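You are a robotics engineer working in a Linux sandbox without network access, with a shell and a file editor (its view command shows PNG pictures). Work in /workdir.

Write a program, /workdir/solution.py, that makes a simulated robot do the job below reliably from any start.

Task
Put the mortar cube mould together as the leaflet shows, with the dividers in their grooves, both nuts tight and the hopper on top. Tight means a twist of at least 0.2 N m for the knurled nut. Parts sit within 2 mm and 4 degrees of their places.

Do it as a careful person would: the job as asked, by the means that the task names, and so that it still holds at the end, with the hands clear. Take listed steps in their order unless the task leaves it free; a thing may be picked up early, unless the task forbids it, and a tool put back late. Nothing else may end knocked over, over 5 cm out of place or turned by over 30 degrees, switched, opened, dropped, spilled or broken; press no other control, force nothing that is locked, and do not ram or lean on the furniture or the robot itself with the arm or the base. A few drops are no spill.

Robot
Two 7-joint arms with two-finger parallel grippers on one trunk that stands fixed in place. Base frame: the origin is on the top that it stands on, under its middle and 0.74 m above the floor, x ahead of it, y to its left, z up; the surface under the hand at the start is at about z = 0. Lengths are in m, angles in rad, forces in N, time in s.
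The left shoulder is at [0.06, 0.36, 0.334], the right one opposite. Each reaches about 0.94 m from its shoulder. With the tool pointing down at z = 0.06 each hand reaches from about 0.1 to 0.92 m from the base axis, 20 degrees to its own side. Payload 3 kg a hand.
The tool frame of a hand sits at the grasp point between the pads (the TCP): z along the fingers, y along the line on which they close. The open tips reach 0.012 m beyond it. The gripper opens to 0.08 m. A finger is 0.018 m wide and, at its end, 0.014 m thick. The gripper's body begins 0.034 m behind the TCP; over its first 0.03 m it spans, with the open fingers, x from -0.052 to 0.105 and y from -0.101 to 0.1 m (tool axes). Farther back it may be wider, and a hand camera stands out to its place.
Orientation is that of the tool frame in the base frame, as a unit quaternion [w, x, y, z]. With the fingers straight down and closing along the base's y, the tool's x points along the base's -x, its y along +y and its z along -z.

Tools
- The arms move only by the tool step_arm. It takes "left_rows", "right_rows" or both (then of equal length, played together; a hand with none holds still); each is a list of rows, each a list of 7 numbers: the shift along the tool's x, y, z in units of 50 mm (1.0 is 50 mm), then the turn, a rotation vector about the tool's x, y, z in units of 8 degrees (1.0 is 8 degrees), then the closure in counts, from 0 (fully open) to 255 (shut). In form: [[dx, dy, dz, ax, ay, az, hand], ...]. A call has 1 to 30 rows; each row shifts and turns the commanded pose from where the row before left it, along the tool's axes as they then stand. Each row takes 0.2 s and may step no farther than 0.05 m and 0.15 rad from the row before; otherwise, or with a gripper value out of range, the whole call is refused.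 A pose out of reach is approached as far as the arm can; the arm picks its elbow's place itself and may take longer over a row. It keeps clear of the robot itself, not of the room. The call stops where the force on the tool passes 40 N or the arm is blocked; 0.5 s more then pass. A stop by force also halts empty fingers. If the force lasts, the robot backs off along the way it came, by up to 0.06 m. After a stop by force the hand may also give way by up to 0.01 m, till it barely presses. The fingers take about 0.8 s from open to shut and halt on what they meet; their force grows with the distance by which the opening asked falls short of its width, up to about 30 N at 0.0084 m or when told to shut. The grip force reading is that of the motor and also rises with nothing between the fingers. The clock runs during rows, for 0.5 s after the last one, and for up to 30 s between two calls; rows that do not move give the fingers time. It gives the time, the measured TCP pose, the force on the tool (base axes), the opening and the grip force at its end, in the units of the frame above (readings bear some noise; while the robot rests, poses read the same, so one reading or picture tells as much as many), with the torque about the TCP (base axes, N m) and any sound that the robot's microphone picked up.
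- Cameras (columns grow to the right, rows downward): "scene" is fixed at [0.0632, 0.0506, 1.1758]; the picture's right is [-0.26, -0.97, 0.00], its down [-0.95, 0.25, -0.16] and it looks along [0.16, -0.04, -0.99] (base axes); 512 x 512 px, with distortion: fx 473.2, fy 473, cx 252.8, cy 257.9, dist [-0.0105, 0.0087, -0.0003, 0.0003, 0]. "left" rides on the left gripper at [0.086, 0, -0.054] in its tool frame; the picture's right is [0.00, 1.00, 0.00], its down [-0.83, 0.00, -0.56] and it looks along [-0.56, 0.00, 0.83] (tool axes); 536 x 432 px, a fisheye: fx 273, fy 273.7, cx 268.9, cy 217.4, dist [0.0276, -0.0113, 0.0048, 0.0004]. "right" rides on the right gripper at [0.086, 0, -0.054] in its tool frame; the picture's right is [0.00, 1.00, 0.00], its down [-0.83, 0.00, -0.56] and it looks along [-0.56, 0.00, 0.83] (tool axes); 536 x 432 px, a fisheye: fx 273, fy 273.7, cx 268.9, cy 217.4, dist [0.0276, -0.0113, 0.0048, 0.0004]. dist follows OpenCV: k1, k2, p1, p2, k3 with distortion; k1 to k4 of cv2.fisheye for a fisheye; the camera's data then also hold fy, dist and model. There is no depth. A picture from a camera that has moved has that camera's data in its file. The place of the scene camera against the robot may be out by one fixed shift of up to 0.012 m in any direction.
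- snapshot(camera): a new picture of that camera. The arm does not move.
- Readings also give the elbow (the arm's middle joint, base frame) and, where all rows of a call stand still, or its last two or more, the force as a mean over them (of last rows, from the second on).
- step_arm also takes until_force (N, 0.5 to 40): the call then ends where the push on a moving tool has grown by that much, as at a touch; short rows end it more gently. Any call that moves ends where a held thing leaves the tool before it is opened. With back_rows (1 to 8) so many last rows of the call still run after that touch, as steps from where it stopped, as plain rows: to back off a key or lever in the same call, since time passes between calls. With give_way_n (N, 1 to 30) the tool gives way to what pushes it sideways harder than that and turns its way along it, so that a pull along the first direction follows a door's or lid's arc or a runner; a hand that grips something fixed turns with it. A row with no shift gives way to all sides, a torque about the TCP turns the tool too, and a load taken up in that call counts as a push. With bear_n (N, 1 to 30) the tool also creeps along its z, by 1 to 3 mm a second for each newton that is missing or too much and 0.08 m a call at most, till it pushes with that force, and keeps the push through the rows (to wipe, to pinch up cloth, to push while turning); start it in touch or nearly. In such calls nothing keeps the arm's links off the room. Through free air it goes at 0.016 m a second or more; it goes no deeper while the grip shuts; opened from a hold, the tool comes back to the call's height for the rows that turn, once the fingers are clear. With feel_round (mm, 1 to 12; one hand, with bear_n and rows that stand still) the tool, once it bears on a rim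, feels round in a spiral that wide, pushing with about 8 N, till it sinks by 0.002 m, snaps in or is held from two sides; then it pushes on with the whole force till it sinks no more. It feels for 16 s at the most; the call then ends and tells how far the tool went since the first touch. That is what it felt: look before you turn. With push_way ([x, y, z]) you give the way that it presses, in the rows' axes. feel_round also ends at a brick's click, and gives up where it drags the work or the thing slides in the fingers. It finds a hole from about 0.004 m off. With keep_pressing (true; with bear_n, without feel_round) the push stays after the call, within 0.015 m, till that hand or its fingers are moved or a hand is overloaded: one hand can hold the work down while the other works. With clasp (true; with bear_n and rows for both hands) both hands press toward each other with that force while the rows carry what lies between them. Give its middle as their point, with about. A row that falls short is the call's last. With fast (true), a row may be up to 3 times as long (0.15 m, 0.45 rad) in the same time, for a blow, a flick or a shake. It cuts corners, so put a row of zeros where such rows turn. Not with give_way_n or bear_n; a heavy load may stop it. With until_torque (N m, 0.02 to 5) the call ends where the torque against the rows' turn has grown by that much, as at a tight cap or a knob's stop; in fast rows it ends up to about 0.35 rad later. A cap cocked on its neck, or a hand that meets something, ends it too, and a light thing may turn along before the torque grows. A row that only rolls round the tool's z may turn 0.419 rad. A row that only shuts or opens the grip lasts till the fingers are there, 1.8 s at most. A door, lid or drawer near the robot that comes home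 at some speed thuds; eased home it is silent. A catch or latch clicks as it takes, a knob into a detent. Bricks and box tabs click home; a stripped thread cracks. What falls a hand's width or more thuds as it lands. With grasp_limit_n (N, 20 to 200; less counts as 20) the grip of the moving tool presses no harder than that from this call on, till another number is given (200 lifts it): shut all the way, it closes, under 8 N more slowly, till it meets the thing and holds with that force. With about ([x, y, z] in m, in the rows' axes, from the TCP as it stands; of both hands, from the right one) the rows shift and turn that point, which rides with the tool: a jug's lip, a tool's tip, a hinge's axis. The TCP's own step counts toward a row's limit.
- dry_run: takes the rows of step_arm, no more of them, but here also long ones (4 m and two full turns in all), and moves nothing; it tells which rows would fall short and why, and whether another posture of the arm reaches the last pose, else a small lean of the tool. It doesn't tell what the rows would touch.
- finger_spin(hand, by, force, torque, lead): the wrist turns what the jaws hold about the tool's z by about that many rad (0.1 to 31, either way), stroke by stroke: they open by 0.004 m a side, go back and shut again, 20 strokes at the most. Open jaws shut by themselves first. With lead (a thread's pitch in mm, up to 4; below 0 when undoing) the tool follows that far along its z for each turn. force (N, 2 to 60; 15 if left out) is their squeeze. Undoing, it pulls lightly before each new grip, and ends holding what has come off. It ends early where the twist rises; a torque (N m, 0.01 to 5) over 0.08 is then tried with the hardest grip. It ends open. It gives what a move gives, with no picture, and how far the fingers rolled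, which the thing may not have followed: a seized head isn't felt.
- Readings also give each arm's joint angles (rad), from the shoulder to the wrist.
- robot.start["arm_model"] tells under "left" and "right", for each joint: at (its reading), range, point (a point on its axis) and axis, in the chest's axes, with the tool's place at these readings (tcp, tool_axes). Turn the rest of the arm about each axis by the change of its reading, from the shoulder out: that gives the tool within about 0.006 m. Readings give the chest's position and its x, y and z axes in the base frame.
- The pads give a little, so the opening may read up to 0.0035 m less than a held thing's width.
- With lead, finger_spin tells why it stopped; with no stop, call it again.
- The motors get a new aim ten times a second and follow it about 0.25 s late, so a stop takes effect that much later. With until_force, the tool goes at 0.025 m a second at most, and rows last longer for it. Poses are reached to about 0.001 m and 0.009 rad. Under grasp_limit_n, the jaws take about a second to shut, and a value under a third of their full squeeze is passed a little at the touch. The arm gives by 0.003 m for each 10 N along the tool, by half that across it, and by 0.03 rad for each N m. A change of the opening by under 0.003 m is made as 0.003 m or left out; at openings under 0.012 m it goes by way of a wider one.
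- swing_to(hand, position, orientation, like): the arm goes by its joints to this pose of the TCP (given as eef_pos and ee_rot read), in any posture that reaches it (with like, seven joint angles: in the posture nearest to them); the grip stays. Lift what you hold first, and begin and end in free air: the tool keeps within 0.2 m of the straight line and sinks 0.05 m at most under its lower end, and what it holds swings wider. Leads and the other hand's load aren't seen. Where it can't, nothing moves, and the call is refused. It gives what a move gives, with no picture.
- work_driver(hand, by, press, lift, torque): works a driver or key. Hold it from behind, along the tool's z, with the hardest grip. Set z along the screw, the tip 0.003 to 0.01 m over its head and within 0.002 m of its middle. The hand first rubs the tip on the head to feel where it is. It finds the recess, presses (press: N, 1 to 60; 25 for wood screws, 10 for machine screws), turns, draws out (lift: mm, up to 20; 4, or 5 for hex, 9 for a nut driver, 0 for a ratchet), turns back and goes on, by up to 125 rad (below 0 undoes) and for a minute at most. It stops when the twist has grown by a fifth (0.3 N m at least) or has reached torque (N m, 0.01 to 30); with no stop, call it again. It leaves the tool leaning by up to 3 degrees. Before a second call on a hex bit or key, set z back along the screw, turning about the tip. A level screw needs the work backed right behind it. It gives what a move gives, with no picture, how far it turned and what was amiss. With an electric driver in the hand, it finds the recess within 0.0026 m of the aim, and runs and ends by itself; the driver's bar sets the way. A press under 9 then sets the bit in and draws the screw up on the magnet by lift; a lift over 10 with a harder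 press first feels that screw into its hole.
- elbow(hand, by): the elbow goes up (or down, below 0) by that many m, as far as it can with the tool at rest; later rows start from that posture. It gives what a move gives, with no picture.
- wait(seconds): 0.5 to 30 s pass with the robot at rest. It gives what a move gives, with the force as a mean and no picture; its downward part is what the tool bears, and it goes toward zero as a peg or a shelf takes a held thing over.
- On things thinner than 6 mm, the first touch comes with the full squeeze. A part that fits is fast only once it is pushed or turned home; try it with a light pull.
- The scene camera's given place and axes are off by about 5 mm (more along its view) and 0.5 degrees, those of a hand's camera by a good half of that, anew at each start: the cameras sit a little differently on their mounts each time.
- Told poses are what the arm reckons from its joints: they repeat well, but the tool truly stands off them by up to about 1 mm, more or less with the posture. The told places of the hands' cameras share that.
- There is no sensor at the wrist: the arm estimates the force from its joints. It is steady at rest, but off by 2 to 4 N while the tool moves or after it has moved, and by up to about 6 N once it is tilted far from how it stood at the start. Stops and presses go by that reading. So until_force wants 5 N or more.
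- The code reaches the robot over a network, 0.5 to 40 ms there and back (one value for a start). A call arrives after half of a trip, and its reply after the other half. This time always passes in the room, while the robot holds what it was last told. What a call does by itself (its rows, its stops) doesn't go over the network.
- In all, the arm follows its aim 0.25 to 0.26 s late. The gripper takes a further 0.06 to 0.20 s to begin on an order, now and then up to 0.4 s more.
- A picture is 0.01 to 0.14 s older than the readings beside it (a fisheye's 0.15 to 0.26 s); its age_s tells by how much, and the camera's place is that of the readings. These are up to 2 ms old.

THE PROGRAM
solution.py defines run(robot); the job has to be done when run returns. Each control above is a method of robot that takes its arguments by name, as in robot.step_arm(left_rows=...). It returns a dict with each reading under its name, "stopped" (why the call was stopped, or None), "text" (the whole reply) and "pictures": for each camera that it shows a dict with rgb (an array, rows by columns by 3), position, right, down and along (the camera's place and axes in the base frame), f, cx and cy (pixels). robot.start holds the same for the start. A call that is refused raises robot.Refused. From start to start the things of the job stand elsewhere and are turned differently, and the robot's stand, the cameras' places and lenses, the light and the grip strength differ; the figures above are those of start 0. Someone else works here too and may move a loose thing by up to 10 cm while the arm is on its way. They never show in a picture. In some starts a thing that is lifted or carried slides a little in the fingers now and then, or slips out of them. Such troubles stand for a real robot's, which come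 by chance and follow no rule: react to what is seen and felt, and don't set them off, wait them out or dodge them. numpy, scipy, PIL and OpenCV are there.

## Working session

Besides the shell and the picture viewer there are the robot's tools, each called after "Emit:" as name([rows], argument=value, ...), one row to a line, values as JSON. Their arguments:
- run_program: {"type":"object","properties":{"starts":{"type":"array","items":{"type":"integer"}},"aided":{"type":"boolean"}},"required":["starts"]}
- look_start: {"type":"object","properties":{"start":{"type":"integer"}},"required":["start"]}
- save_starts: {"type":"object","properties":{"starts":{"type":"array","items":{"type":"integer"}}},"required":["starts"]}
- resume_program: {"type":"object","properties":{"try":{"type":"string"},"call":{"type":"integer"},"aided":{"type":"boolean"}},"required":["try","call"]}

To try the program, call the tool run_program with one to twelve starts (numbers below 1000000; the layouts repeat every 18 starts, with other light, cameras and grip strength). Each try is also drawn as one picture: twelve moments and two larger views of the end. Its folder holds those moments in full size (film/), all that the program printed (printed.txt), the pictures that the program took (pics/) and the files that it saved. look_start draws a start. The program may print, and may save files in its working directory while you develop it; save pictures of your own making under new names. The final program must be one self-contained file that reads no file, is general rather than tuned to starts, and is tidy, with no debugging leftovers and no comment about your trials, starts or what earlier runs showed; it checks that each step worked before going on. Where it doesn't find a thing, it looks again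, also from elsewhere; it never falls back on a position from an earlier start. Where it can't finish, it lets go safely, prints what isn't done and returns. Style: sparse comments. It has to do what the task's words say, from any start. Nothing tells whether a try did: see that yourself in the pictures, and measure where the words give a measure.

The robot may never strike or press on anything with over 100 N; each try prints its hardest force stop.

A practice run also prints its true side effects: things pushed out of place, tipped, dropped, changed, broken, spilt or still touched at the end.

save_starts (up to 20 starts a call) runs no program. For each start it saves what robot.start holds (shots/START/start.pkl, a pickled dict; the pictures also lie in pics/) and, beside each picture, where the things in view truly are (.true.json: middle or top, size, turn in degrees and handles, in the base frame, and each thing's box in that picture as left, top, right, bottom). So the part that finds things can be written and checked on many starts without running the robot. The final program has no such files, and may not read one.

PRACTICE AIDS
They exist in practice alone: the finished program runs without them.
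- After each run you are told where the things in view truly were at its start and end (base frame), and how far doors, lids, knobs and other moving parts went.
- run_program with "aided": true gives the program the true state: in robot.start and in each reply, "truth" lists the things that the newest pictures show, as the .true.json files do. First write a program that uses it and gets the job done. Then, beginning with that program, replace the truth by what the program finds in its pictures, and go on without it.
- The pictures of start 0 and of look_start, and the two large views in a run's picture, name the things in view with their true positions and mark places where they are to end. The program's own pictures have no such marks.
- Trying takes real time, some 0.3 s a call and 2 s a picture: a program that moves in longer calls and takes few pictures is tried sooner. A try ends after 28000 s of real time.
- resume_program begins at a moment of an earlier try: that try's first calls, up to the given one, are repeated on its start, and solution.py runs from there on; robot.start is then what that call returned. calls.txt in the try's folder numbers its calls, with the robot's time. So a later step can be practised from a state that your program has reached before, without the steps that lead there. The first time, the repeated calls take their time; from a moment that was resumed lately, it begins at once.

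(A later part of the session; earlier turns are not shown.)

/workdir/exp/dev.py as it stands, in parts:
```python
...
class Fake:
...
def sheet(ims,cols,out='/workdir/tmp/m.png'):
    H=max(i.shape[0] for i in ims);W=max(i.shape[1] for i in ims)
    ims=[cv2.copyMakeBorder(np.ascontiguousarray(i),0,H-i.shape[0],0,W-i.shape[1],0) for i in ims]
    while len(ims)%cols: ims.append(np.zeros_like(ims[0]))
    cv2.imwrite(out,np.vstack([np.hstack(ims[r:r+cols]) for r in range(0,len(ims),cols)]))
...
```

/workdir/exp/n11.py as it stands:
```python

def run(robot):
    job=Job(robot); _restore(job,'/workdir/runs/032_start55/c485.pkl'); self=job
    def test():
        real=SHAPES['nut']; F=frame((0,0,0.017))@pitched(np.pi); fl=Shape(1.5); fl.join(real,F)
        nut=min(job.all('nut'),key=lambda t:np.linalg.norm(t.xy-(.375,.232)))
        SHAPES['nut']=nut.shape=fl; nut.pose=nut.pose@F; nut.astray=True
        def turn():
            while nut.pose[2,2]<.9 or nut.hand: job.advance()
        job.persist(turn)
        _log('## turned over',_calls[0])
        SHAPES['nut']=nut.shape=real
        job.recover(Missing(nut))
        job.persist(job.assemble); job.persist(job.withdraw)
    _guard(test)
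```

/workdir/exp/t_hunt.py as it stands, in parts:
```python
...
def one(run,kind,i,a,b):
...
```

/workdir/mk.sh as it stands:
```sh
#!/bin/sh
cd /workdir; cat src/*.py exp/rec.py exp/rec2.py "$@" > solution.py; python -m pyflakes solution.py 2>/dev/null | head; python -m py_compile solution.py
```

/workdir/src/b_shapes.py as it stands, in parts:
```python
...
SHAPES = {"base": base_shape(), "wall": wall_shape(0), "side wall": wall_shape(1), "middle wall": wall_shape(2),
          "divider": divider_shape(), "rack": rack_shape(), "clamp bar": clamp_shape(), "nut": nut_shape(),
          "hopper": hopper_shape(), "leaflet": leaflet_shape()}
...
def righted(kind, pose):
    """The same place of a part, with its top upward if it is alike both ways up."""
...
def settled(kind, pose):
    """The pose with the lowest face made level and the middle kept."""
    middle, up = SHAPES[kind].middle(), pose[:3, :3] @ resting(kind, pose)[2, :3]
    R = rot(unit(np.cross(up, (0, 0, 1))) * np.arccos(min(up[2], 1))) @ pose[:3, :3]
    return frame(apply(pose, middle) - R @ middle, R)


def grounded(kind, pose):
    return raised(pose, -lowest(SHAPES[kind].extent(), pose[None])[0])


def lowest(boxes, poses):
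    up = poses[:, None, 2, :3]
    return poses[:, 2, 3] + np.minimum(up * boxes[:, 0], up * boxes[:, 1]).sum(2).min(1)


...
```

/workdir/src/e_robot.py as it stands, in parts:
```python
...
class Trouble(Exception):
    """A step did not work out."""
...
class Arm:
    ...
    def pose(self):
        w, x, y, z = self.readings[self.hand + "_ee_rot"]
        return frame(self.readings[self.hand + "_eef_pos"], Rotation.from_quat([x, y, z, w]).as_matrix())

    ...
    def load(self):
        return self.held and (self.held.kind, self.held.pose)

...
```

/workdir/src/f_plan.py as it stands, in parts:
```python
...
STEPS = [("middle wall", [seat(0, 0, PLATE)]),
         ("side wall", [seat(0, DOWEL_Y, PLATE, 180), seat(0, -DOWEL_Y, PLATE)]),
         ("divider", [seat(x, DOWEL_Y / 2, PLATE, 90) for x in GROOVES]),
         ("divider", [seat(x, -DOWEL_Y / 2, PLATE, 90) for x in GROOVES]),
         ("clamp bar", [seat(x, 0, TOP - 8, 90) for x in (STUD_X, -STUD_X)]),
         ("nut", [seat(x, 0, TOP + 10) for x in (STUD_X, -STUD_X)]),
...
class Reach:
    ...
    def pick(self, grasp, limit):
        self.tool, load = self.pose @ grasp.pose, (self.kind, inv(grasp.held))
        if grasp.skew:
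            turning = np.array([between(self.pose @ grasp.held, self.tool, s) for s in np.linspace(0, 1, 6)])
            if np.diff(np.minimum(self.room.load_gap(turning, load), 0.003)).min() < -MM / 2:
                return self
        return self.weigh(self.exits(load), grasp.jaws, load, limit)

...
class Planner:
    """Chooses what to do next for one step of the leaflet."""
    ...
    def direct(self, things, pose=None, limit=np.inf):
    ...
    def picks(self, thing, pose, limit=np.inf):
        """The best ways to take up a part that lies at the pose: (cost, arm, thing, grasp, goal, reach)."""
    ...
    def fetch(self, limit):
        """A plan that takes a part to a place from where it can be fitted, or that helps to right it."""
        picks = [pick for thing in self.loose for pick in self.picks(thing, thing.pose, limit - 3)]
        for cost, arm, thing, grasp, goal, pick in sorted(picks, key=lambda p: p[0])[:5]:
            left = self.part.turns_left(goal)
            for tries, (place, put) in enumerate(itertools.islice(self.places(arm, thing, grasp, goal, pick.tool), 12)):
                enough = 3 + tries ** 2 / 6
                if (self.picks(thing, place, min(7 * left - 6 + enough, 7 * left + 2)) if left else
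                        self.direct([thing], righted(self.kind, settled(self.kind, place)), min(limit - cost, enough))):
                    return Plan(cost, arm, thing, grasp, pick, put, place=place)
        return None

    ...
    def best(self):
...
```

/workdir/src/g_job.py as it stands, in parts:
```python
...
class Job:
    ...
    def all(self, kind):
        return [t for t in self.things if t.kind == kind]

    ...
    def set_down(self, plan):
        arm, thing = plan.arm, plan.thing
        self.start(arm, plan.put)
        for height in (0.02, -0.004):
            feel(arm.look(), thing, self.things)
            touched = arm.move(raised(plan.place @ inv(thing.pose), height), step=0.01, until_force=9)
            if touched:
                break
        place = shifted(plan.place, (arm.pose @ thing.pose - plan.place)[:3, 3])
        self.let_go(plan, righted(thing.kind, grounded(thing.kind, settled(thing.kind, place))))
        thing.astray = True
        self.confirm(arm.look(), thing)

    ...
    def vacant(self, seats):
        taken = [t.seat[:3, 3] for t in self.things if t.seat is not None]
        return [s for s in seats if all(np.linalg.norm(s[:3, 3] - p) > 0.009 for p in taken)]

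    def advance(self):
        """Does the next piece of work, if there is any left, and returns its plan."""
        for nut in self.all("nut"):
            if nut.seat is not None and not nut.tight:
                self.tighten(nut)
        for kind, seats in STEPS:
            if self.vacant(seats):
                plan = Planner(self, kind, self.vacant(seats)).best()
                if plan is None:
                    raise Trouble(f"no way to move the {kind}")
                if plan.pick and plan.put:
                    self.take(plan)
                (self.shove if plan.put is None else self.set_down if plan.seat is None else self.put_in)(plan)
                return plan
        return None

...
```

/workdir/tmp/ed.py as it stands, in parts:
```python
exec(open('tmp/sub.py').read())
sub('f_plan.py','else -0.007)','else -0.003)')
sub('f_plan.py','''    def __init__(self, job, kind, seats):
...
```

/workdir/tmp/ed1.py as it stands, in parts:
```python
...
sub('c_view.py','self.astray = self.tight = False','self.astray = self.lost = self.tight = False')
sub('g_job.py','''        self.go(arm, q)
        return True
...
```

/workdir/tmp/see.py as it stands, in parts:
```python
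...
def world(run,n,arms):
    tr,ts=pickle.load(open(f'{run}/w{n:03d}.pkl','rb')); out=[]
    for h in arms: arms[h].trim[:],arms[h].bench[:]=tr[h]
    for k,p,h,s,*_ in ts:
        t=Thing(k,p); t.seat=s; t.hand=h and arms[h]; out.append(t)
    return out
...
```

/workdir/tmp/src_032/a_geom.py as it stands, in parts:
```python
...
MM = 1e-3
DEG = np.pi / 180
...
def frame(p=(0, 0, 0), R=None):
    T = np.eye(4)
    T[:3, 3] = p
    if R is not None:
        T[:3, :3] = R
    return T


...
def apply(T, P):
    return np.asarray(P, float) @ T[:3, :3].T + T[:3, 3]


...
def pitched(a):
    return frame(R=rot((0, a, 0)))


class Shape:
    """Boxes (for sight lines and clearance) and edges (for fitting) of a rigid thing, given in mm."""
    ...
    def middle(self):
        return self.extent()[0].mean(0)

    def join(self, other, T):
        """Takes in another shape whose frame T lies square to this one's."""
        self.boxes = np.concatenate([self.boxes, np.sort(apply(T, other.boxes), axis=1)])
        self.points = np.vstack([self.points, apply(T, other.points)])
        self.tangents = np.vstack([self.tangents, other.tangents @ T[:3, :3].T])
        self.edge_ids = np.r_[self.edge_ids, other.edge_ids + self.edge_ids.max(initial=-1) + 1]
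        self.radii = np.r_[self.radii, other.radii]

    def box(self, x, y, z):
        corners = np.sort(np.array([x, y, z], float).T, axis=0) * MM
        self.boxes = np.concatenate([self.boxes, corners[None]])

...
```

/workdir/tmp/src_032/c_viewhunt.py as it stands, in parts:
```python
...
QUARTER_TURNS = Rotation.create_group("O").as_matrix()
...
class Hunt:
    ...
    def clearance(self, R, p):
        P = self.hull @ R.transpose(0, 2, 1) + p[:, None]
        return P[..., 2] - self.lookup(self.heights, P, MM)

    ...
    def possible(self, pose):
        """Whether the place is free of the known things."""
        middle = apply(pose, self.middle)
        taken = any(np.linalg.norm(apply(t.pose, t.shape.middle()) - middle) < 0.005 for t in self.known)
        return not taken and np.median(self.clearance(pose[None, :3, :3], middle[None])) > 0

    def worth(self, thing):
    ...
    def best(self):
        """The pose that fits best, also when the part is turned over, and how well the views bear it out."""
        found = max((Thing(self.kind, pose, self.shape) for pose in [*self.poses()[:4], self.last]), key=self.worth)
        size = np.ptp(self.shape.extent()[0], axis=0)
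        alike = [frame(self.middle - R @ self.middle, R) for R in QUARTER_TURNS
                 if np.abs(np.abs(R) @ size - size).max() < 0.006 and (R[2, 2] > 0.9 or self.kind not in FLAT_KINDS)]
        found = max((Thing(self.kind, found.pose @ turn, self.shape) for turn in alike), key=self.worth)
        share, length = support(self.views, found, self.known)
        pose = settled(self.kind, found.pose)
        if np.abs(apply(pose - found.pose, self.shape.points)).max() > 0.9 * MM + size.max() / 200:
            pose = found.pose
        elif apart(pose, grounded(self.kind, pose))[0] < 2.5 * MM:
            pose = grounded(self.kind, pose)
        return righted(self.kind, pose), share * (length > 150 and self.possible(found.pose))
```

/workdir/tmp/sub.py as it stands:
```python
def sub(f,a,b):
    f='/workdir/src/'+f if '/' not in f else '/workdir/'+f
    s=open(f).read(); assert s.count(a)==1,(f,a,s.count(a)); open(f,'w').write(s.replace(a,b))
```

View /workdir/tmp/m.png

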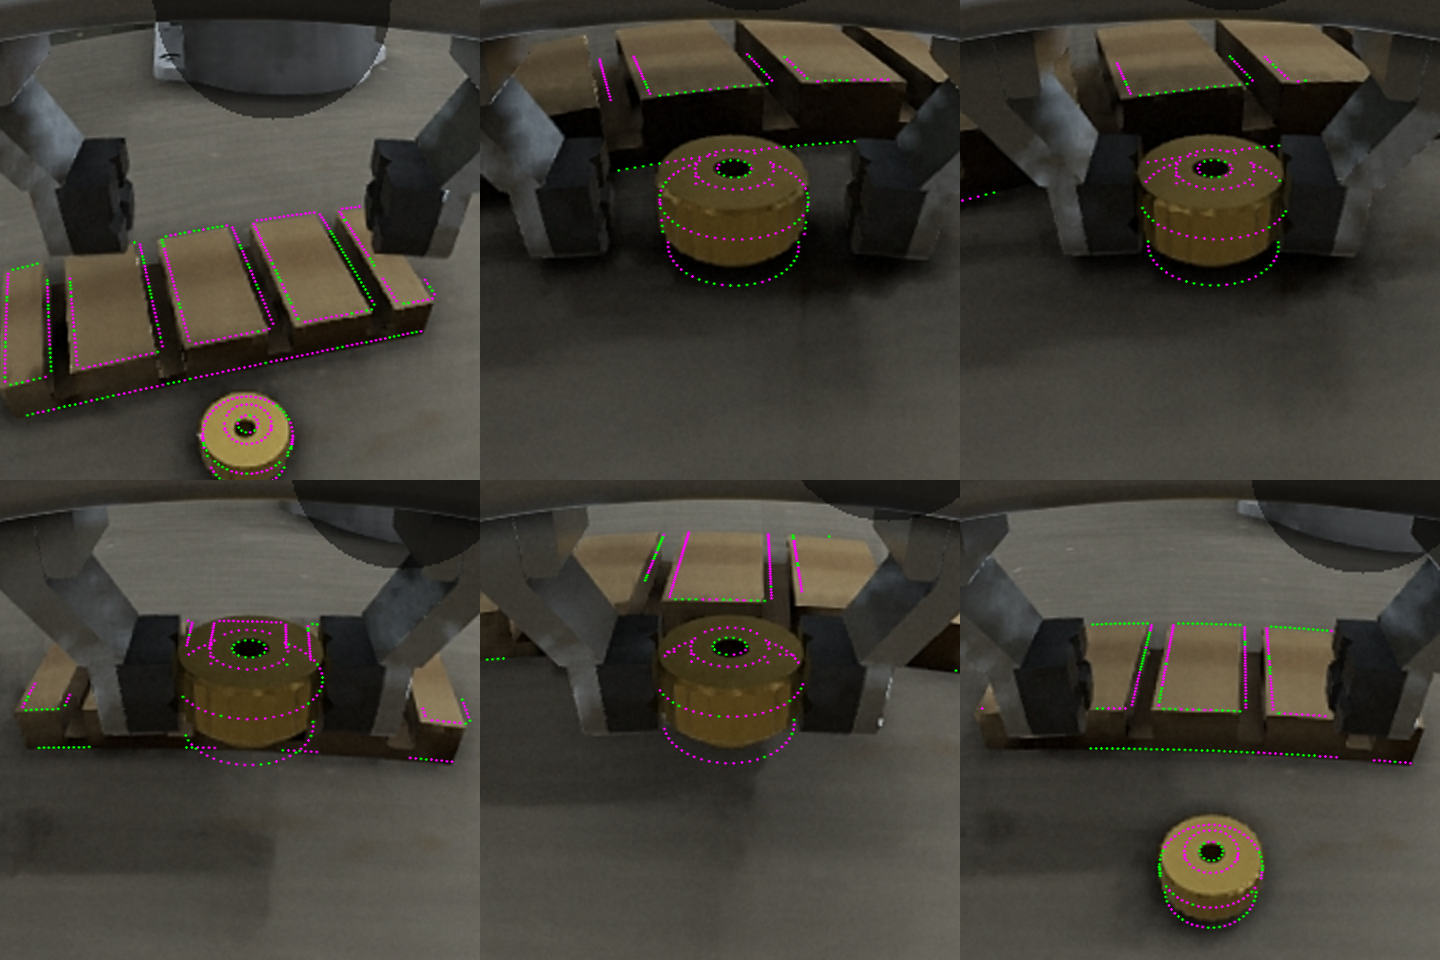

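```bash
cd /workdir && export OMP_NUM_THREADS=1 && cat > tmp/e.py <<'EOF'
exec(open('tmp/sub.py').read())
sub('b_shapes.py','''def lowest(boxes, poses):''','''def landed(kind, pose):
    """Where a part comes to rest that is let go on the bench."""
    return righted(kind, grounded(kind, settled(kind, pose)))


def lowest(boxes, poses):''')
sub('g_job.py','righted(thing.kind, grounded(thing.kind, settled(thing.kind, place)))','landed(thing.kind, place)')
sub('f_plan.py','''                enough = 3 + tries ** 2 / 6
                if (self.picks(thing, place, min(7 * left - 6 + enough, 7 * left + 2)) if left else
                        self.direct([thing], righted(self.kind, settled(self.kind, place)), min(limit - cost, enough))):
''','''                enough, there = 3 + tries ** 2 / 6, landed(self.kind, place)
                if (self.picks(thing, there, min(7 * left - 6 + enough, 7 * left + 2)) if left else
                        self.direct([thing], there, min(limit - cost, enough))):
''')
EOF
python tmp/e.py; cat > tmp/k7.py <<'EOF'
exec(open('/workdir/tmp/see.py').read().split("if __name__")[0])
def _v(x,d=0): return '['+' '.join(f'{v:.{d}f}' for v in x)+']'
run='/workdir/runs/034_start55'; job=Job(Fake(55)); arms={a.hand:a for a in job.arms}
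for flip in (0,1):
  job.things=world(run,0,arms); v=load(run+'/s000.pkl',arms); job.floor=0
  nut=min(job.all('nut'),key=lambda t:t.pose[2,2]); nut.astray=True
  if flip: F=frame((0,0,0.017))@pitched(np.pi); fl=Shape(1.5); fl.join(SHAPES['nut'],F); SHAPES['nut']=nut.shape=fl
  for k in range(5):
    t0=time.time(); p=Planner(job,'nut',job.vacant(dict(STEPS)['nut'])).best()
    if not p: print(None); break
    print(p.arm.hand,'%.1f'%p.cost,_v(nut.xy*1e3),_v(nut.pose[2,:3],2),_v(p.grasp.pose[:3,3]*1e3),'pitch %.0f'%(np.arcsin(p.pick.tool[2,0])/DEG),p.seat is not None,'%.0fs'%(time.time()-t0))
    if p.seat is not None: break
    nut.pose=landed('nut',p.place)
EOF
python tmp/k7.py
```

```text
right 17.2 [375 232] [-0.00 0.00 -1.00] [0 0 4] pitch -0 False 4s
right 8.5 [400 240] [0.00 0.00 -1.00] [0 0 1] pitch -26 False 2s
left 2.2 [400 272] [1.00 -0.00 -0.00] [3 0 12] pitch -26 False 1s
left 0.2 [400 280] [0.00 -0.00 1.00] [0 0 14] pitch -0 True 0s
right 17.2 [375 232] [-0.00 0.00 -1.00] [0 0 4] pitch -0 False 4s
right 8.5 [400 240] [0.00 0.00 -1.00] [0 0 1] pitch -26 False 2s
left 2.2 [400 272] [1.00 -0.00 -0.00] [3 0 12] pitch -26 False 1s
left 0.2 [400 280] [0.00 -0.00 1.00] [0 0 14] pitch -0 True 0s
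```

```bash
cd /workdir && ./mk.sh exp/n11.py
```

```text
(no output)
```

Emit:
resume_program(try="032_start55", call=485)

```text
start 55: the program ran to its end; ended at 827 s after 104 calls; force stops 0; side effects: none; picture: runs/035_start55/film.png
truly, at the start (base frame, m): mould base middle [0.348, 0.003, 0.038], turned 95.0 degrees; mould middle wall middle [0.139, -0.023, 0.02], turned -94.0 degrees; mould side wall middle [0.253, 0.341, 0.02], turned -97.0 degrees; mould side wall middle [0.144, -0.184, 0.02], turned 6.0 degrees; mould divider middle [0.315, 0.297, 0.026], turned -93.0 degrees; mould divider middle [0.313, 0.259, 0.026], turned -93.0 degrees; mould divider middle [0.31, 0.221, 0.026], turned -93.0 degrees; mould divider middle [0.308, 0.183, 0.026], turned -93.0 degrees; clamp bar middle [0.421, 0.412, 0.009], turned -170.0 degrees; mould divider middle [0.304, -0.227, 0.026], turned -92.0 degrees; mould divider middle [0.303, -0.265, 0.026], turned -92.0 degrees; mould divider middle [0.302, -0.303, 0.026], turned -92.0 degrees; mould divider middle [0.301, -0.341, 0.026], turned -92.0 degrees; clamp bar middle [0.181, 0.232, 0.009], turned -170.0 degrees; filling hopper middle [0.471, -0.388, 0.02], turned -149.0 degrees; knurled nut middle [0.474, -0.035, 0.009], turned -171.0 degrees
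truly, at the end (base frame, m): mould base middle [0.348, 0.003, 0.038], turned 95.0 degrees; mould middle wall middle [0.348, 0.003, 0.035], turned -85.0 degrees; mould side wall middle [0.402, 0.008, 0.035], turned 95.0 degrees; mould side wall middle [0.294, -0.001, 0.035], turned -85.0 degrees; mould divider middle [0.377, -0.018, 0.035], turned -85.0 degrees; mould divider middle [0.314, 0.072, 0.035], turned -85.0 degrees; mould divider middle [0.319, 0.025, 0.035], turned -85.0 degrees; mould divider middle [0.323, -0.023, 0.035], turned 95.0 degrees; clamp bar middle [0.357, -0.095, 0.056], turned 95.0 degrees; mould divider middle [0.328, -0.071, 0.035], turned -85.0 degrees; mould divider middle [0.368, 0.077, 0.035], turned 95.0 degrees; mould divider middle [0.373, 0.029, 0.035], turned 95.0 degrees; mould divider middle [0.382, -0.066, 0.035], turned -85.0 degrees; clamp bar middle [0.339, 0.101, 0.056], turned -85.0 degrees; filling hopper middle [0.471, -0.388, 0.02], turned -149.0 degrees; knurled nut middle [0.474, -0.035, 0.009], turned -171.0 degrees
FAILED Trouble('no way to move the nut')
```

```bash
cd /workdir; grep "^##\|^!!\|feel_round\|^# level\|^# confirm\|^# feel" runs/035_start55/log.txt | cut -c1-190 | head -120
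```

```text
## c0 plan nut right 17.2 from [375 232] grasp [0 0] pitch 0 skew 0 to [400.0 240.0 17.0][127.3 -127.3 -0.0] cpu 4
# confirm nut  [376.2 230.9 17.0][-105.8 145.6 0.0] [0.98 202.07]
# confirm nut  [376.0 230.8 17.0][-105.8 145.6 0.0] [1.00 291.83]
# confirm nut  [375.8 230.7 17.0][-105.2 146.1 0.0] [0.97 295.22]
# feel nut [0.3 0.4 0.5][0.0 -0.1 0.0] 1.00
# feel nut [-0.2 0.3 0.7][0.0 -0.0 0.0] 0.97
# feel nut [-0.3 0.1 0.8][0.0 0.0 0.0] 0.96
# confirm nut  [401.4 240.6 17.0][127.3 -127.3 -0.0] [0.95 226.14]
## c25 plan nut right 8.5 from [401 241] grasp [0 0] pitch 26 skew 0 to [440.0 231.9 18.1][-82.3 82.3 59.8] cpu 2
# confirm nut  [401.7 240.8 17.0][127.3 -127.3 -0.0] [1.00 228.54]
# confirm nut  [401.5 240.5 17.0][127.3 -127.3 -0.0] [0.88 350.83]
# confirm nut  [401.5 242.2 17.0][127.3 -127.3 -0.0] [0.64 357.32]
# feel nut [1.6 0.1 -0.8][-0.0 -0.2 0.0] 0.98
# feel nut [1.5 0.3 -1.1][-0.0 -0.1 0.0] 0.94
# feel nut [1.5 0.4 -1.2][-0.0 0.1 0.0] 0.95
# confirm nut  [440.4 231.0 13.5][-69.3 -69.3 -69.3] [0.44 235.89]
## c51 plan nut left 1.9 from [440 231] grasp [3 0] pitch -45 skew 0 to [440.0 237.4 4.2][-14.1 -14.1 -89.2] cpu 1
# confirm nut  [437.5 228.6 13.5][-70.2 -68.7 -70.2] [0.55 145.59]
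# confirm nut  [432.8 229.0 13.5][-69.6 -69.1 -69.6] [0.84 209.82]
# confirm nut  [433.1 228.9 13.5][-69.6 -69.1 -69.6] [0.89 324.29]
# feel nut [0.1 0.1 -0.3][0.0 0.0 -0.0] 0.73
# feel nut [0.2 0.3 -0.5][-0.0 0.1 0.0] 0.98
# feel nut [0.8 0.3 -0.4][-0.0 0.2 0.0] 0.98
# confirm nut  [441.1 240.1 0.0][-0.0 0.0 0.0] [0.60 315.04]
## turned over 85
## c85 TROUBLE Missing('the nut is not where it was')
## hunt nut s21+5 [441.4 239.9 -4.7][0.0 0.0 -0.0] up [-0.00 0.00 1.00] 0.85 cpu 3
## c104 plan nut None cpu 0
## c104 TROUBLE Trouble('no way to move the nut')
## c104 plan nut None cpu 0
## c104 TROUBLE Trouble('no way to move the nut')
## c104 plan nut None cpu 0
## c104 TROUBLE Trouble('no way to move the nut')
## c104 plan nut None cpu 0
## c104 TROUBLE Trouble('no way to move the nut')
## c104 plan nut None cpu 0
## c104 TROUBLE Trouble('no way to move the nut')
## c104 plan nut None cpu 0
## c104 TROUBLE Trouble('no way to move the nut')
## c104 plan nut None cpu 0
## c104 TROUBLE Trouble('no way to move the nut')
## c104 plan nut None cpu 0
## c104 TROUBLE Trouble('no way to move the nut')
## c104 plan nut None cpu 0
## c104 TROUBLE Trouble('no way to move the nut')
## c104 plan nut None cpu 0
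## c104 TROUBLE Trouble('no way to move the nut')
## c104 plan nut None cpu 0
## c104 TROUBLE Trouble('no way to move the nut')
## c104 plan nut None cpu 0
!! Traceback (most recent call last):
## c104 end
```

```bash
cd /workdir && export OMP_NUM_THREADS=1 && cat > tmp/e.py <<'EOF'
exec(open('tmp/sub.py').read())
sub('a_geom.py','''    def join(self, other, T):''','''    def bulk(self):
        """The middle of the largest box."""
        return max(self.boxes, key=lambda box: np.prod(box[1] - box[0])).mean(0)

    def join(self, other, T):''')
sub('c_viewhunt.py','''        return not taken and np.median(self.clearance(pose[None, :3, :3], middle[None])) > 0
''','''        sunk = apply(pose, self.shape.points)[:, 2].min() < -3.5 * MM
        return not taken and not sunk and np.median(self.clearance(pose[None, :3, :3], middle[None])) > 0
''')
sub('c_viewhunt.py','''        """Whether the place is free of the known things."""''','''        """Whether the place is free of the bench and the known things."""''')
sub('c_viewhunt.py','''        alike = [frame(self.middle - R @ self.middle, R) for R in QUARTER_TURNS
''','''        alike = [frame(pivot - R @ pivot, R) for R in QUARTER_TURNS for pivot in (self.middle, self.shape.bulk())
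''')
sub('g_job.py','''                plan = Planner(self, kind, self.vacant(seats)).best()
                if plan is None:
                    raise Trouble(f"no way to move the {kind}")
''','''                planner = Planner(self, kind, self.vacant(seats))
                plan = planner.best()
                if plan is None:
                    planner.loose[0].lost = not planner.loose[0].hand
                    raise Trouble(f"no way to move the {kind}")
''')
EOF
python tmp/e.py; cat > tmp/k8.py <<'EOF'
exec(open('/workdir/exp/t_hunt.py').read().split("if __name__=='__main__':\n    cs")[0])
pick=lambda xy:lambda ts:min((t for t in ts if t.kind=='nut'),key=lambda t:np.linalg.norm(t.xy-xy))
sheet([one('/workdir/runs/035_start55','nut',pick((.44,.24)),21,26),one('/workdir/runs/032_start56','nut',pick((.36,.25)),152,157)],2)
EOF
python tmp/k8.py; (python exp/t_hunt.py "range(0,len(cs),2)" h0 > tmp/o0 & python exp/t_hunt.py "range(1,len(cs),2)" h1 > tmp/o1; wait); cat tmp/o0 tmp/o1 | cut -c1-120; python - <<'EOF'
import cv2,numpy as np
ims=[cv2.imread(f'/workdir/tmp/{n}.png') for n in ('h0','h1','m')]
ims[0][-250:,-500:]=ims[2][:250,:500]
cv2.imwrite('/workdir/tmp/m.png',cv2.resize(np.vstack(ims[:2]),None,fx=.8,fy=.8,interpolation=cv2.INTER_AREA))
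EOF
```

```text
55 21 nut sup 0.76 668 up [ 0.09  0.   -1.  ] z -1 18 away 0 None 4+3s
56 152 nut sup 0.87 611 up [ 0.64 -0.    0.77] z -4 27 away 9 None 4+3s
36 10 side wall sup 0.87 3148 up [0. 0. 1.] z 15 55 away 24 ('err 1', [0.015, 0.055]) 4+5s
36 28 divider sup 0.72 791 up [0. 0. 1.] z 0 40 away 13 ('err 1', [0.0, 0.04]) 3+6s
36 48 nut sup 0.70 520 up [ 1. -0.  0.] z 15 42 away 64 ('err 417', [0.0, 0.017]) 4+5s
45 19 middle wall sup 0.69 4485 up [0. 0. 1.] z 17 57 away 33 ('err 1', [0.015, 0.059]) 3+5s
45 37 divider sup 0.83 858 up [0.2  0.81 0.55] z -1 36 away 22 ('err 1', [-0.001, 0.036]) 3+5s
45 57 nut sup 0.70 467 up [ 0.96 -0.    0.28] z -2 29 away 97 ('err 4', [-0.006, 0.035]) 3+4s
46 45 divider sup 0.82 961 up [-0.  1.  0.] z 0 8 away 35 ('err 1', [0.0, 0.008]) 3+6s
46 63 clamp bar sup 0.88 2001 up [-0.  0.  1.] z 47 65 away 32 ('err 1', [0.047, 0.065]) 3+6s
46 81 divider sup 0.90 619 up [0. 1. 0.] z 0 8 away 116 ('err 0', [0.0, 0.008]) 3+6s
48 10 side wall sup 0.94 3577 up [ 0. -0.  1.] z 15 55 away 15 ('err 1', [0.015, 0.055]) 4+6s
48 34 side wall sup 0.91 3487 up [0.08 0.   1.  ] z -0 57 away 73 ('err 1', [0.0, 0.058]) 4+6s
48 52 divider sup 0.79 855 up [ 0. -0.  1.] z -0 40 away 76 None 4+6s
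49 10 side wall sup 0.92 4404 up [0.07 1.   0.01] z 15 44 away 42 ('err 0', [0.015, 0.044]) 4+6s
49 34 side wall sup 0.90 3676 up [0. 1. 0.] z 0 14 away 48 ('err 1', [0.0, 0.014]) 4+6s
49 52 divider sup 0.78 1055 up [ 0. -1.  0.] z 0 8 away 137 ('err 1', [0.0, 0.008]) 3+6s
49 70 nut sup 0.79 511 up [1.   0.   0.02] z 0 27 away 39 ('err 415', [0.0, 0.017]) 3+4s
53 19 middle wall sup 0.92 4411 up [ 0.15 -0.    0.99] z -0 71 away 23 ('err 1', [0.0, 0.071]) 4+6s
53 43 divider sup 0.83 952 up [0.43 0.9  0.01] z -0 26 away 55 ('err 1', [0.0, 0.026]) 3+5s
53 61 clamp bar sup 0.88 2106 up [ 0.  1. -0.] z 0 20 away 8 ('err 0', [0.0, 0.02]) 3+6s
36 19 middle wall sup 0.87 4209 up [ 0.27 -0.94  0.18] z 1 80 away 52 ('err 1', [0.0, 0.081]) 4+6s
36 37 divider sup 0.75 983 up [-0.  1.  0.] z 0 8 away 113 ('err 0', [0.0, 0.008]) 4+6s
45 10 side wall sup 0.93 3095 up [ 0.11 -0.99  0.  ] z 0 38 away 70 ('err 1', [0.0, 0.038]) 4+6s
45 28 side wall sup 0.93 2000 up [-0.1   0.97  0.23] z -1 43 away 199 ('err 124', [0.0, 0.038]) 3+5s
45 48 clamp bar sup 0.87 1727 up [ 0. -1. -0.] z 15 35 away 14 ('err 1', [0.015, 0.035]) 3+5s
46 36 divider sup 0.77 957 up [-0. -1.  0.] z 0 8 away 74 ('err 1', [0.0, 0.008]) 3+5s
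46 54 divider sup 0.84 491 up [ 0. -1.  0.] z 0 8 away 224 ('err 1', [0.0, 0.008]) 3+6s
46 72 nut sup 0.84 460 up [ 0. -0.  1.] z 15 32 away 13 ('err 357', [0.0, 0.017]) 3+6s
46 90 hopper sup 0.87 7308 up [-0.05 -0.46  0.89] z 1 103 away 41 ('err 0', [0.0, 0.104]) 3+7s
48 19 middle wall sup 0.93 4090 up [-0.  1.  0.] z 0 14 away 63 ('err 1', [0.0, 0.014]) 4+6s
48 43 divider sup 0.79 913 up [-0. -0.  1.] z 15 55 away 84 ('err 1', [0.015, 0.055]) 4+6s
48 61 clamp bar sup 0.90 1622 up [-0. -1.  0.] z 0 20 away 24 None 3+6s
49 19 middle wall sup 0.87 4132 up [ 0.22 -0.15  0.96] z -0 89 away 39 ('err 1', [0.0, 0.089]) 3+6s
49 43 divider sup 0.79 626 up [-0.02  0.92  0.4 ] z -1 23 away 14 ('err 0', [0.0, 0.022]) 3+6s
49 61 clamp bar sup 0.91 2239 up [0. 0. 1.] z -0 18 away 15 ('err 1', [0.0, 0.018]) 3+6s
53 10 side wall sup 0.94 4624 up [-0.  1.  0.] z 15 29 away 31 ('err 0', [0.015, 0.029]) 4+6s
53 34 side wall sup 0.93 3483 up [-0.17 -0.1   0.98] z 0 79 away 18 ('err 0', [0.0, 0.078]) 3+6s
53 52 divider sup 0.72 959 up [-0.32 -0.93  0.17] z 14 43 away 34 ('err 1', [0.015, 0.042]) 3+5s
```

View /workdir/tmp/m.png

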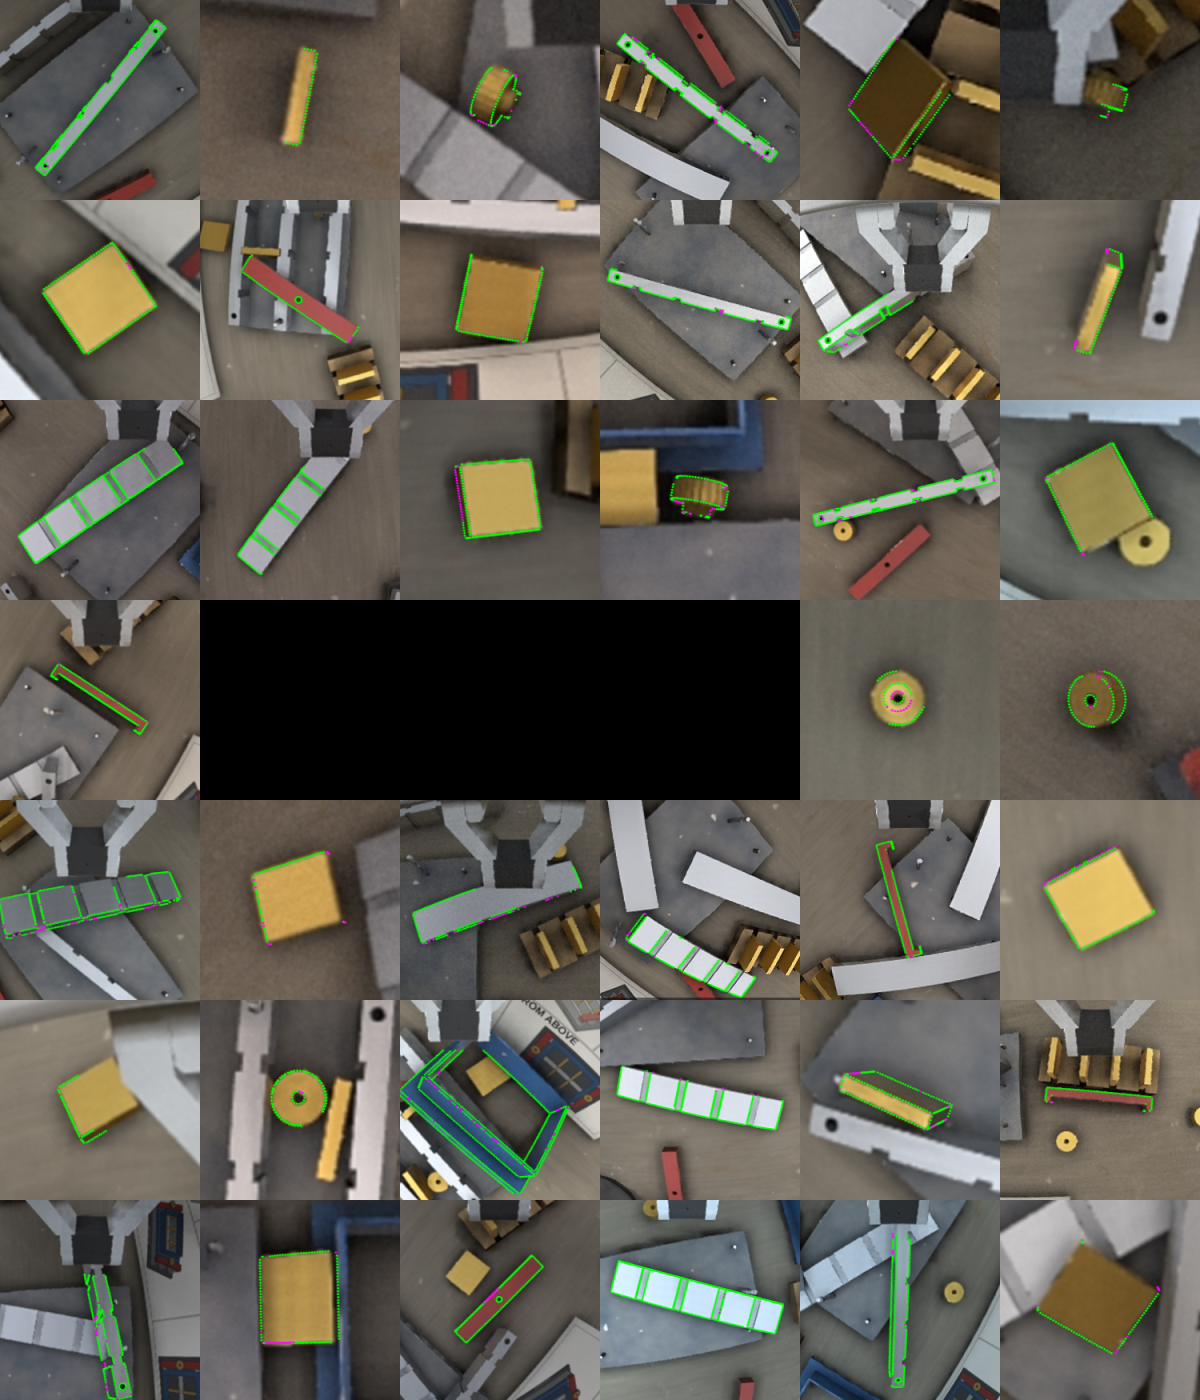

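```bash
cd /workdir && ./mk.sh exp/n11.py
```

```text
(no output)
```

Emit:
resume_program(try="032_start55", call=485)

```text
start 55: the program ran to its end; ended at 1357 s after 426 calls; force stops 1, the hardest at 40 N; side effects: none; picture: runs/036_start55/film.png
truly, at the start (base frame, m): mould base middle [0.348, 0.003, 0.038], turned 95.0 degrees; mould middle wall middle [0.139, -0.023, 0.02], turned -94.0 degrees; mould side wall middle [0.253, 0.341, 0.02], turned -97.0 degrees; mould side wall middle [0.144, -0.184, 0.02], turned 6.0 degrees; mould divider middle [0.315, 0.297, 0.026], turned -93.0 degrees; mould divider middle [0.313, 0.259, 0.026], turned -93.0 degrees; mould divider middle [0.31, 0.221, 0.026], turned -93.0 degrees; mould divider middle [0.308, 0.183, 0.026], turned -93.0 degrees; clamp bar middle [0.421, 0.412, 0.009], turned -170.0 degrees; mould divider middle [0.304, -0.227, 0.026], turned -92.0 degrees; mould divider middle [0.303, -0.265, 0.026], turned -92.0 degrees; mould divider middle [0.302, -0.303, 0.026], turned -92.0 degrees; mould divider middle [0.301, -0.341, 0.026], turned -92.0 degrees; clamp bar middle [0.181, 0.232, 0.009], turned -170.0 degrees; filling hopper middle [0.471, -0.388, 0.02], turned -149.0 degrees; knurled nut middle [0.474, -0.035, 0.009], turned -171.0 degrees
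truly, at the end (base frame, m): mould base middle [0.348, 0.003, 0.038], turned 95.0 degrees; mould middle wall middle [0.348, 0.003, 0.035], turned -85.0 degrees; mould side wall middle [0.402, 0.008, 0.035], turned 95.0 degrees; mould side wall middle [0.294, -0.001, 0.035], turned -85.0 degrees; mould divider middle [0.377, -0.018, 0.035], turned -85.0 degrees; mould divider middle [0.314, 0.072, 0.035], turned -85.0 degrees; mould divider middle [0.319, 0.025, 0.035], turned -85.0 degrees; mould divider middle [0.323, -0.023, 0.035], turned 95.0 degrees; clamp bar middle [0.357, -0.095, 0.056], turned 95.0 degrees; mould divider middle [0.327, -0.071, 0.035], turned -85.0 degrees; mould divider middle [0.368, 0.077, 0.035], turned 95.0 degrees; mould divider middle [0.373, 0.029, 0.035], turned 95.0 degrees; mould divider middle [0.382, -0.066, 0.035], turned -85.0 degrees; clamp bar middle [0.339, 0.101, 0.056], turned -85.0 degrees; filling hopper middle [0.348, 0.003, 0.068], turned -85.0 degrees; knurled nut middle [0.339, 0.101, 0.073], turned -166.0 degrees
```

```bash
cd /workdir; grep "^##\|^!!\|feel_round\|^# level\|until_force=7" runs/036_start55/log.txt | cut -c1-190 | head -70
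```

```text
## c0 plan nut right 17.2 from [375 232] grasp [0 0] pitch 0 skew 0 to [400.0 240.0 17.0][127.3 -127.3 -0.0] cpu 5
## c25 plan nut right 8.5 from [401 241] grasp [0 0] pitch 26 skew 0 to [440.0 231.9 18.1][-82.3 82.3 59.8] cpu 2
## c51 plan nut left 1.9 from [439 229] grasp [3 0] pitch -45 skew 0 to [440.0 237.4 4.2][-14.1 -14.1 -89.2] cpu 2
## c62 TROUBLE Missing('the nut is not where it was')
## hunt nut s16+5 [428.1 230.5 13.7][-69.7 -70.5 -68.2] up [1.00 0.00 -0.02] 0.89 cpu 4
## c82 plan nut left 2.0 from [428 231] grasp [3 0] pitch 64 skew 0 to [440.0 237.4 4.2][-14.1 -14.1 -89.2] cpu 2
## turned over 110
## c110 TROUBLE Missing('the nut is not where it was')
## hunt nut s28+5 [439.9 240.7 17.4][76.7 -157.5 3.5] up [0.09 -0.00 -1.00] 0.74 cpu 3
## c126 plan nut right 8.3 from [440 241] grasp [0 0] pitch 26 skew 0 to [434.3 245.7 18.1][118.1 -48.9 85.8] cpu 2
## c153 plan nut left 1.7 from [430 249] grasp [3 0] pitch 64 skew 0 to [438.1 241.9 4.2][21.2 -8.8 133.6] cpu 2
## c182 plan nut left 0.0 from [439 243] grasp [0 0] pitch 0 skew 0 seat [-98 0] cpu 1
c208 986s step_arm l n=4 until_force=7 p=[358.4 -95.6 90.7] F=[-0.5 -2.1 0.9] Tz=-0.01 w=0.0258 | stopped in row 4 (left hand): touch
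c209 990s step_arm l n=2 bear_n=9 feel_round=5 push_way=[-0.002089751319592969, 0.001905773212987655, 0.9999960004759435] p=[356.5 -94.2 85.7] F=[0.4 -2.8 -0.2] Tz=0.08 w=0.0256 | the left t
## seated nut  [0.7 -0.7 0.0][-0.1 -0.2 0.0] [0.93 257.37]
# level 71.8 [0.59 257.21]
# level 71.4 [0.54 302.71]
# level 69.2 [0.76 306.29]
# level 67.2 [0.87 321.00]
# level 65.4 [0.56 324.05]
## c290 tighten None cpu 3
## c290 plan nut left 1.0 from [474 -36] grasp [0 0] pitch 20 skew 0 seat [98 0] cpu 0
c314 1168s step_arm l n=4 until_force=7 p=[339.5 101.0 89.9] F=[0.6 -5.1 -0.2] Tz=-0.04 w=0.026
## seated nut  [0.9 0.2 -0.1][-0.1 -0.0 0.0] [0.88 240.21]
# level 71.8 [0.77 245.85]
# level 71.5 [0.92 305.75]
# level 69.2 [0.57 316.14]
# level 66.6 [0.69 315.71]
# level 65.6 [0.79 321.26]
## c391 tighten None cpu 3
## c391 plan hopper right 0.1 from [471 -389] grasp [0 48] pitch 0 skew 0 seat [0 0] cpu 0
c419 1347s step_arm r n=4 until_force=7 p=[300.5 -2.7 97.7] F=[-1.0 0.8 -3.1] Tz=0.24 w=0.003
## seated hopper  [0.1 -0.0 0.2][-0.3 0.3 0.0] [0.97 2626.61]
## c426 end
```

```bash
cd /workdir && cp -r src tmp/src_036 && ls runs | tail -20 && cat mk.sh && grep -n -i "stopped" runs/036_start55/log.txt | head -30; wc -l src/*.py
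```

```text
028_start66
029_start66
030_start66
031_start66
032_start24
032_start25
032_start27
032_start28
032_start30
032_start35
032_start41
032_start44
032_start51
032_start55
032_start56
032_start94
033_start55
034_start55
035_start55
036_start55
#!/bin/sh
cd /workdir; cat src/*.py exp/rec.py exp/rec2.py "$@" > solution.py; python -m pyflakes solution.py 2>/dev/null | head; python -m py_compile solution.py
62:c47 751s step_arm r n=3 until_force=9 p=[439.3 232.8 16.1] F=[-1.2 1.8 -0.2] Tz=0.05 w=0.0262 | stopped in row 3 (right hand): touch
134:c106 843s step_arm l n=3 until_force=9 p=[439.3 239.2 15.7] F=[-0.5 0.0 1.3] Tz=0.31 w=0.0256 | stopped in row 3 (left hand): touch
188:c149 911s step_arm r n=3 until_force=9 p=[434.6 244.7 18.6] F=[0.1 0.5 0.4] Tz=-0.24 w=0.0258 | stopped in row 3 (right hand): touch
225:c178 953s step_arm l n=3 until_force=9 p=[439.9 241.0 15.0] F=[0.9 -0.7 1.6] Tz=0.26 w=0.0258 | stopped in row 3 (left hand): the force on the tool passed its limit at 40 N (the readings are from after the stop); the commanded pose is now the measured one
270:c208 986s step_arm l n=4 until_force=7 p=[358.4 -95.6 90.7] F=[-0.5 -2.1 0.9] Tz=-0.01 w=0.0258 | stopped in row 4 (left hand): touch
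271:c209 990s step_arm l n=2 bear_n=9 feel_round=5 push_way=[-0.002089751319592969, 0.001905773212987655, 0.9999960004759435] p=[356.5 -94.2 85.7] F=[0.4 -2.8 -0.2] Tz=0.08 w=0.0256 | the left tool went since the first touch: [-0.002, 0.0012, -0.005] / stopped in row 2 (left hand): it sank and bears again, or is held from two sides; the commanded pose is now the measured one
418:c315 1170s step_arm l n=5 until_force=12 p=[339.6 100.8 87.5] F=[-0.7 -4.7 0.8] Tz=-0.01 w=0.026 | stopped in row 5 (left hand): touch
   194 src/a_geom.py
   183 src/b_shapes.py
   243 src/c_view.py
   256 src/c_viewfind.py
   155 src/c_viewhunt.py
   152 src/d_arm.py
   357 src/e_robot.py
   387 src/f_plan.py
   545 src/g_job.py
  2472 total
```

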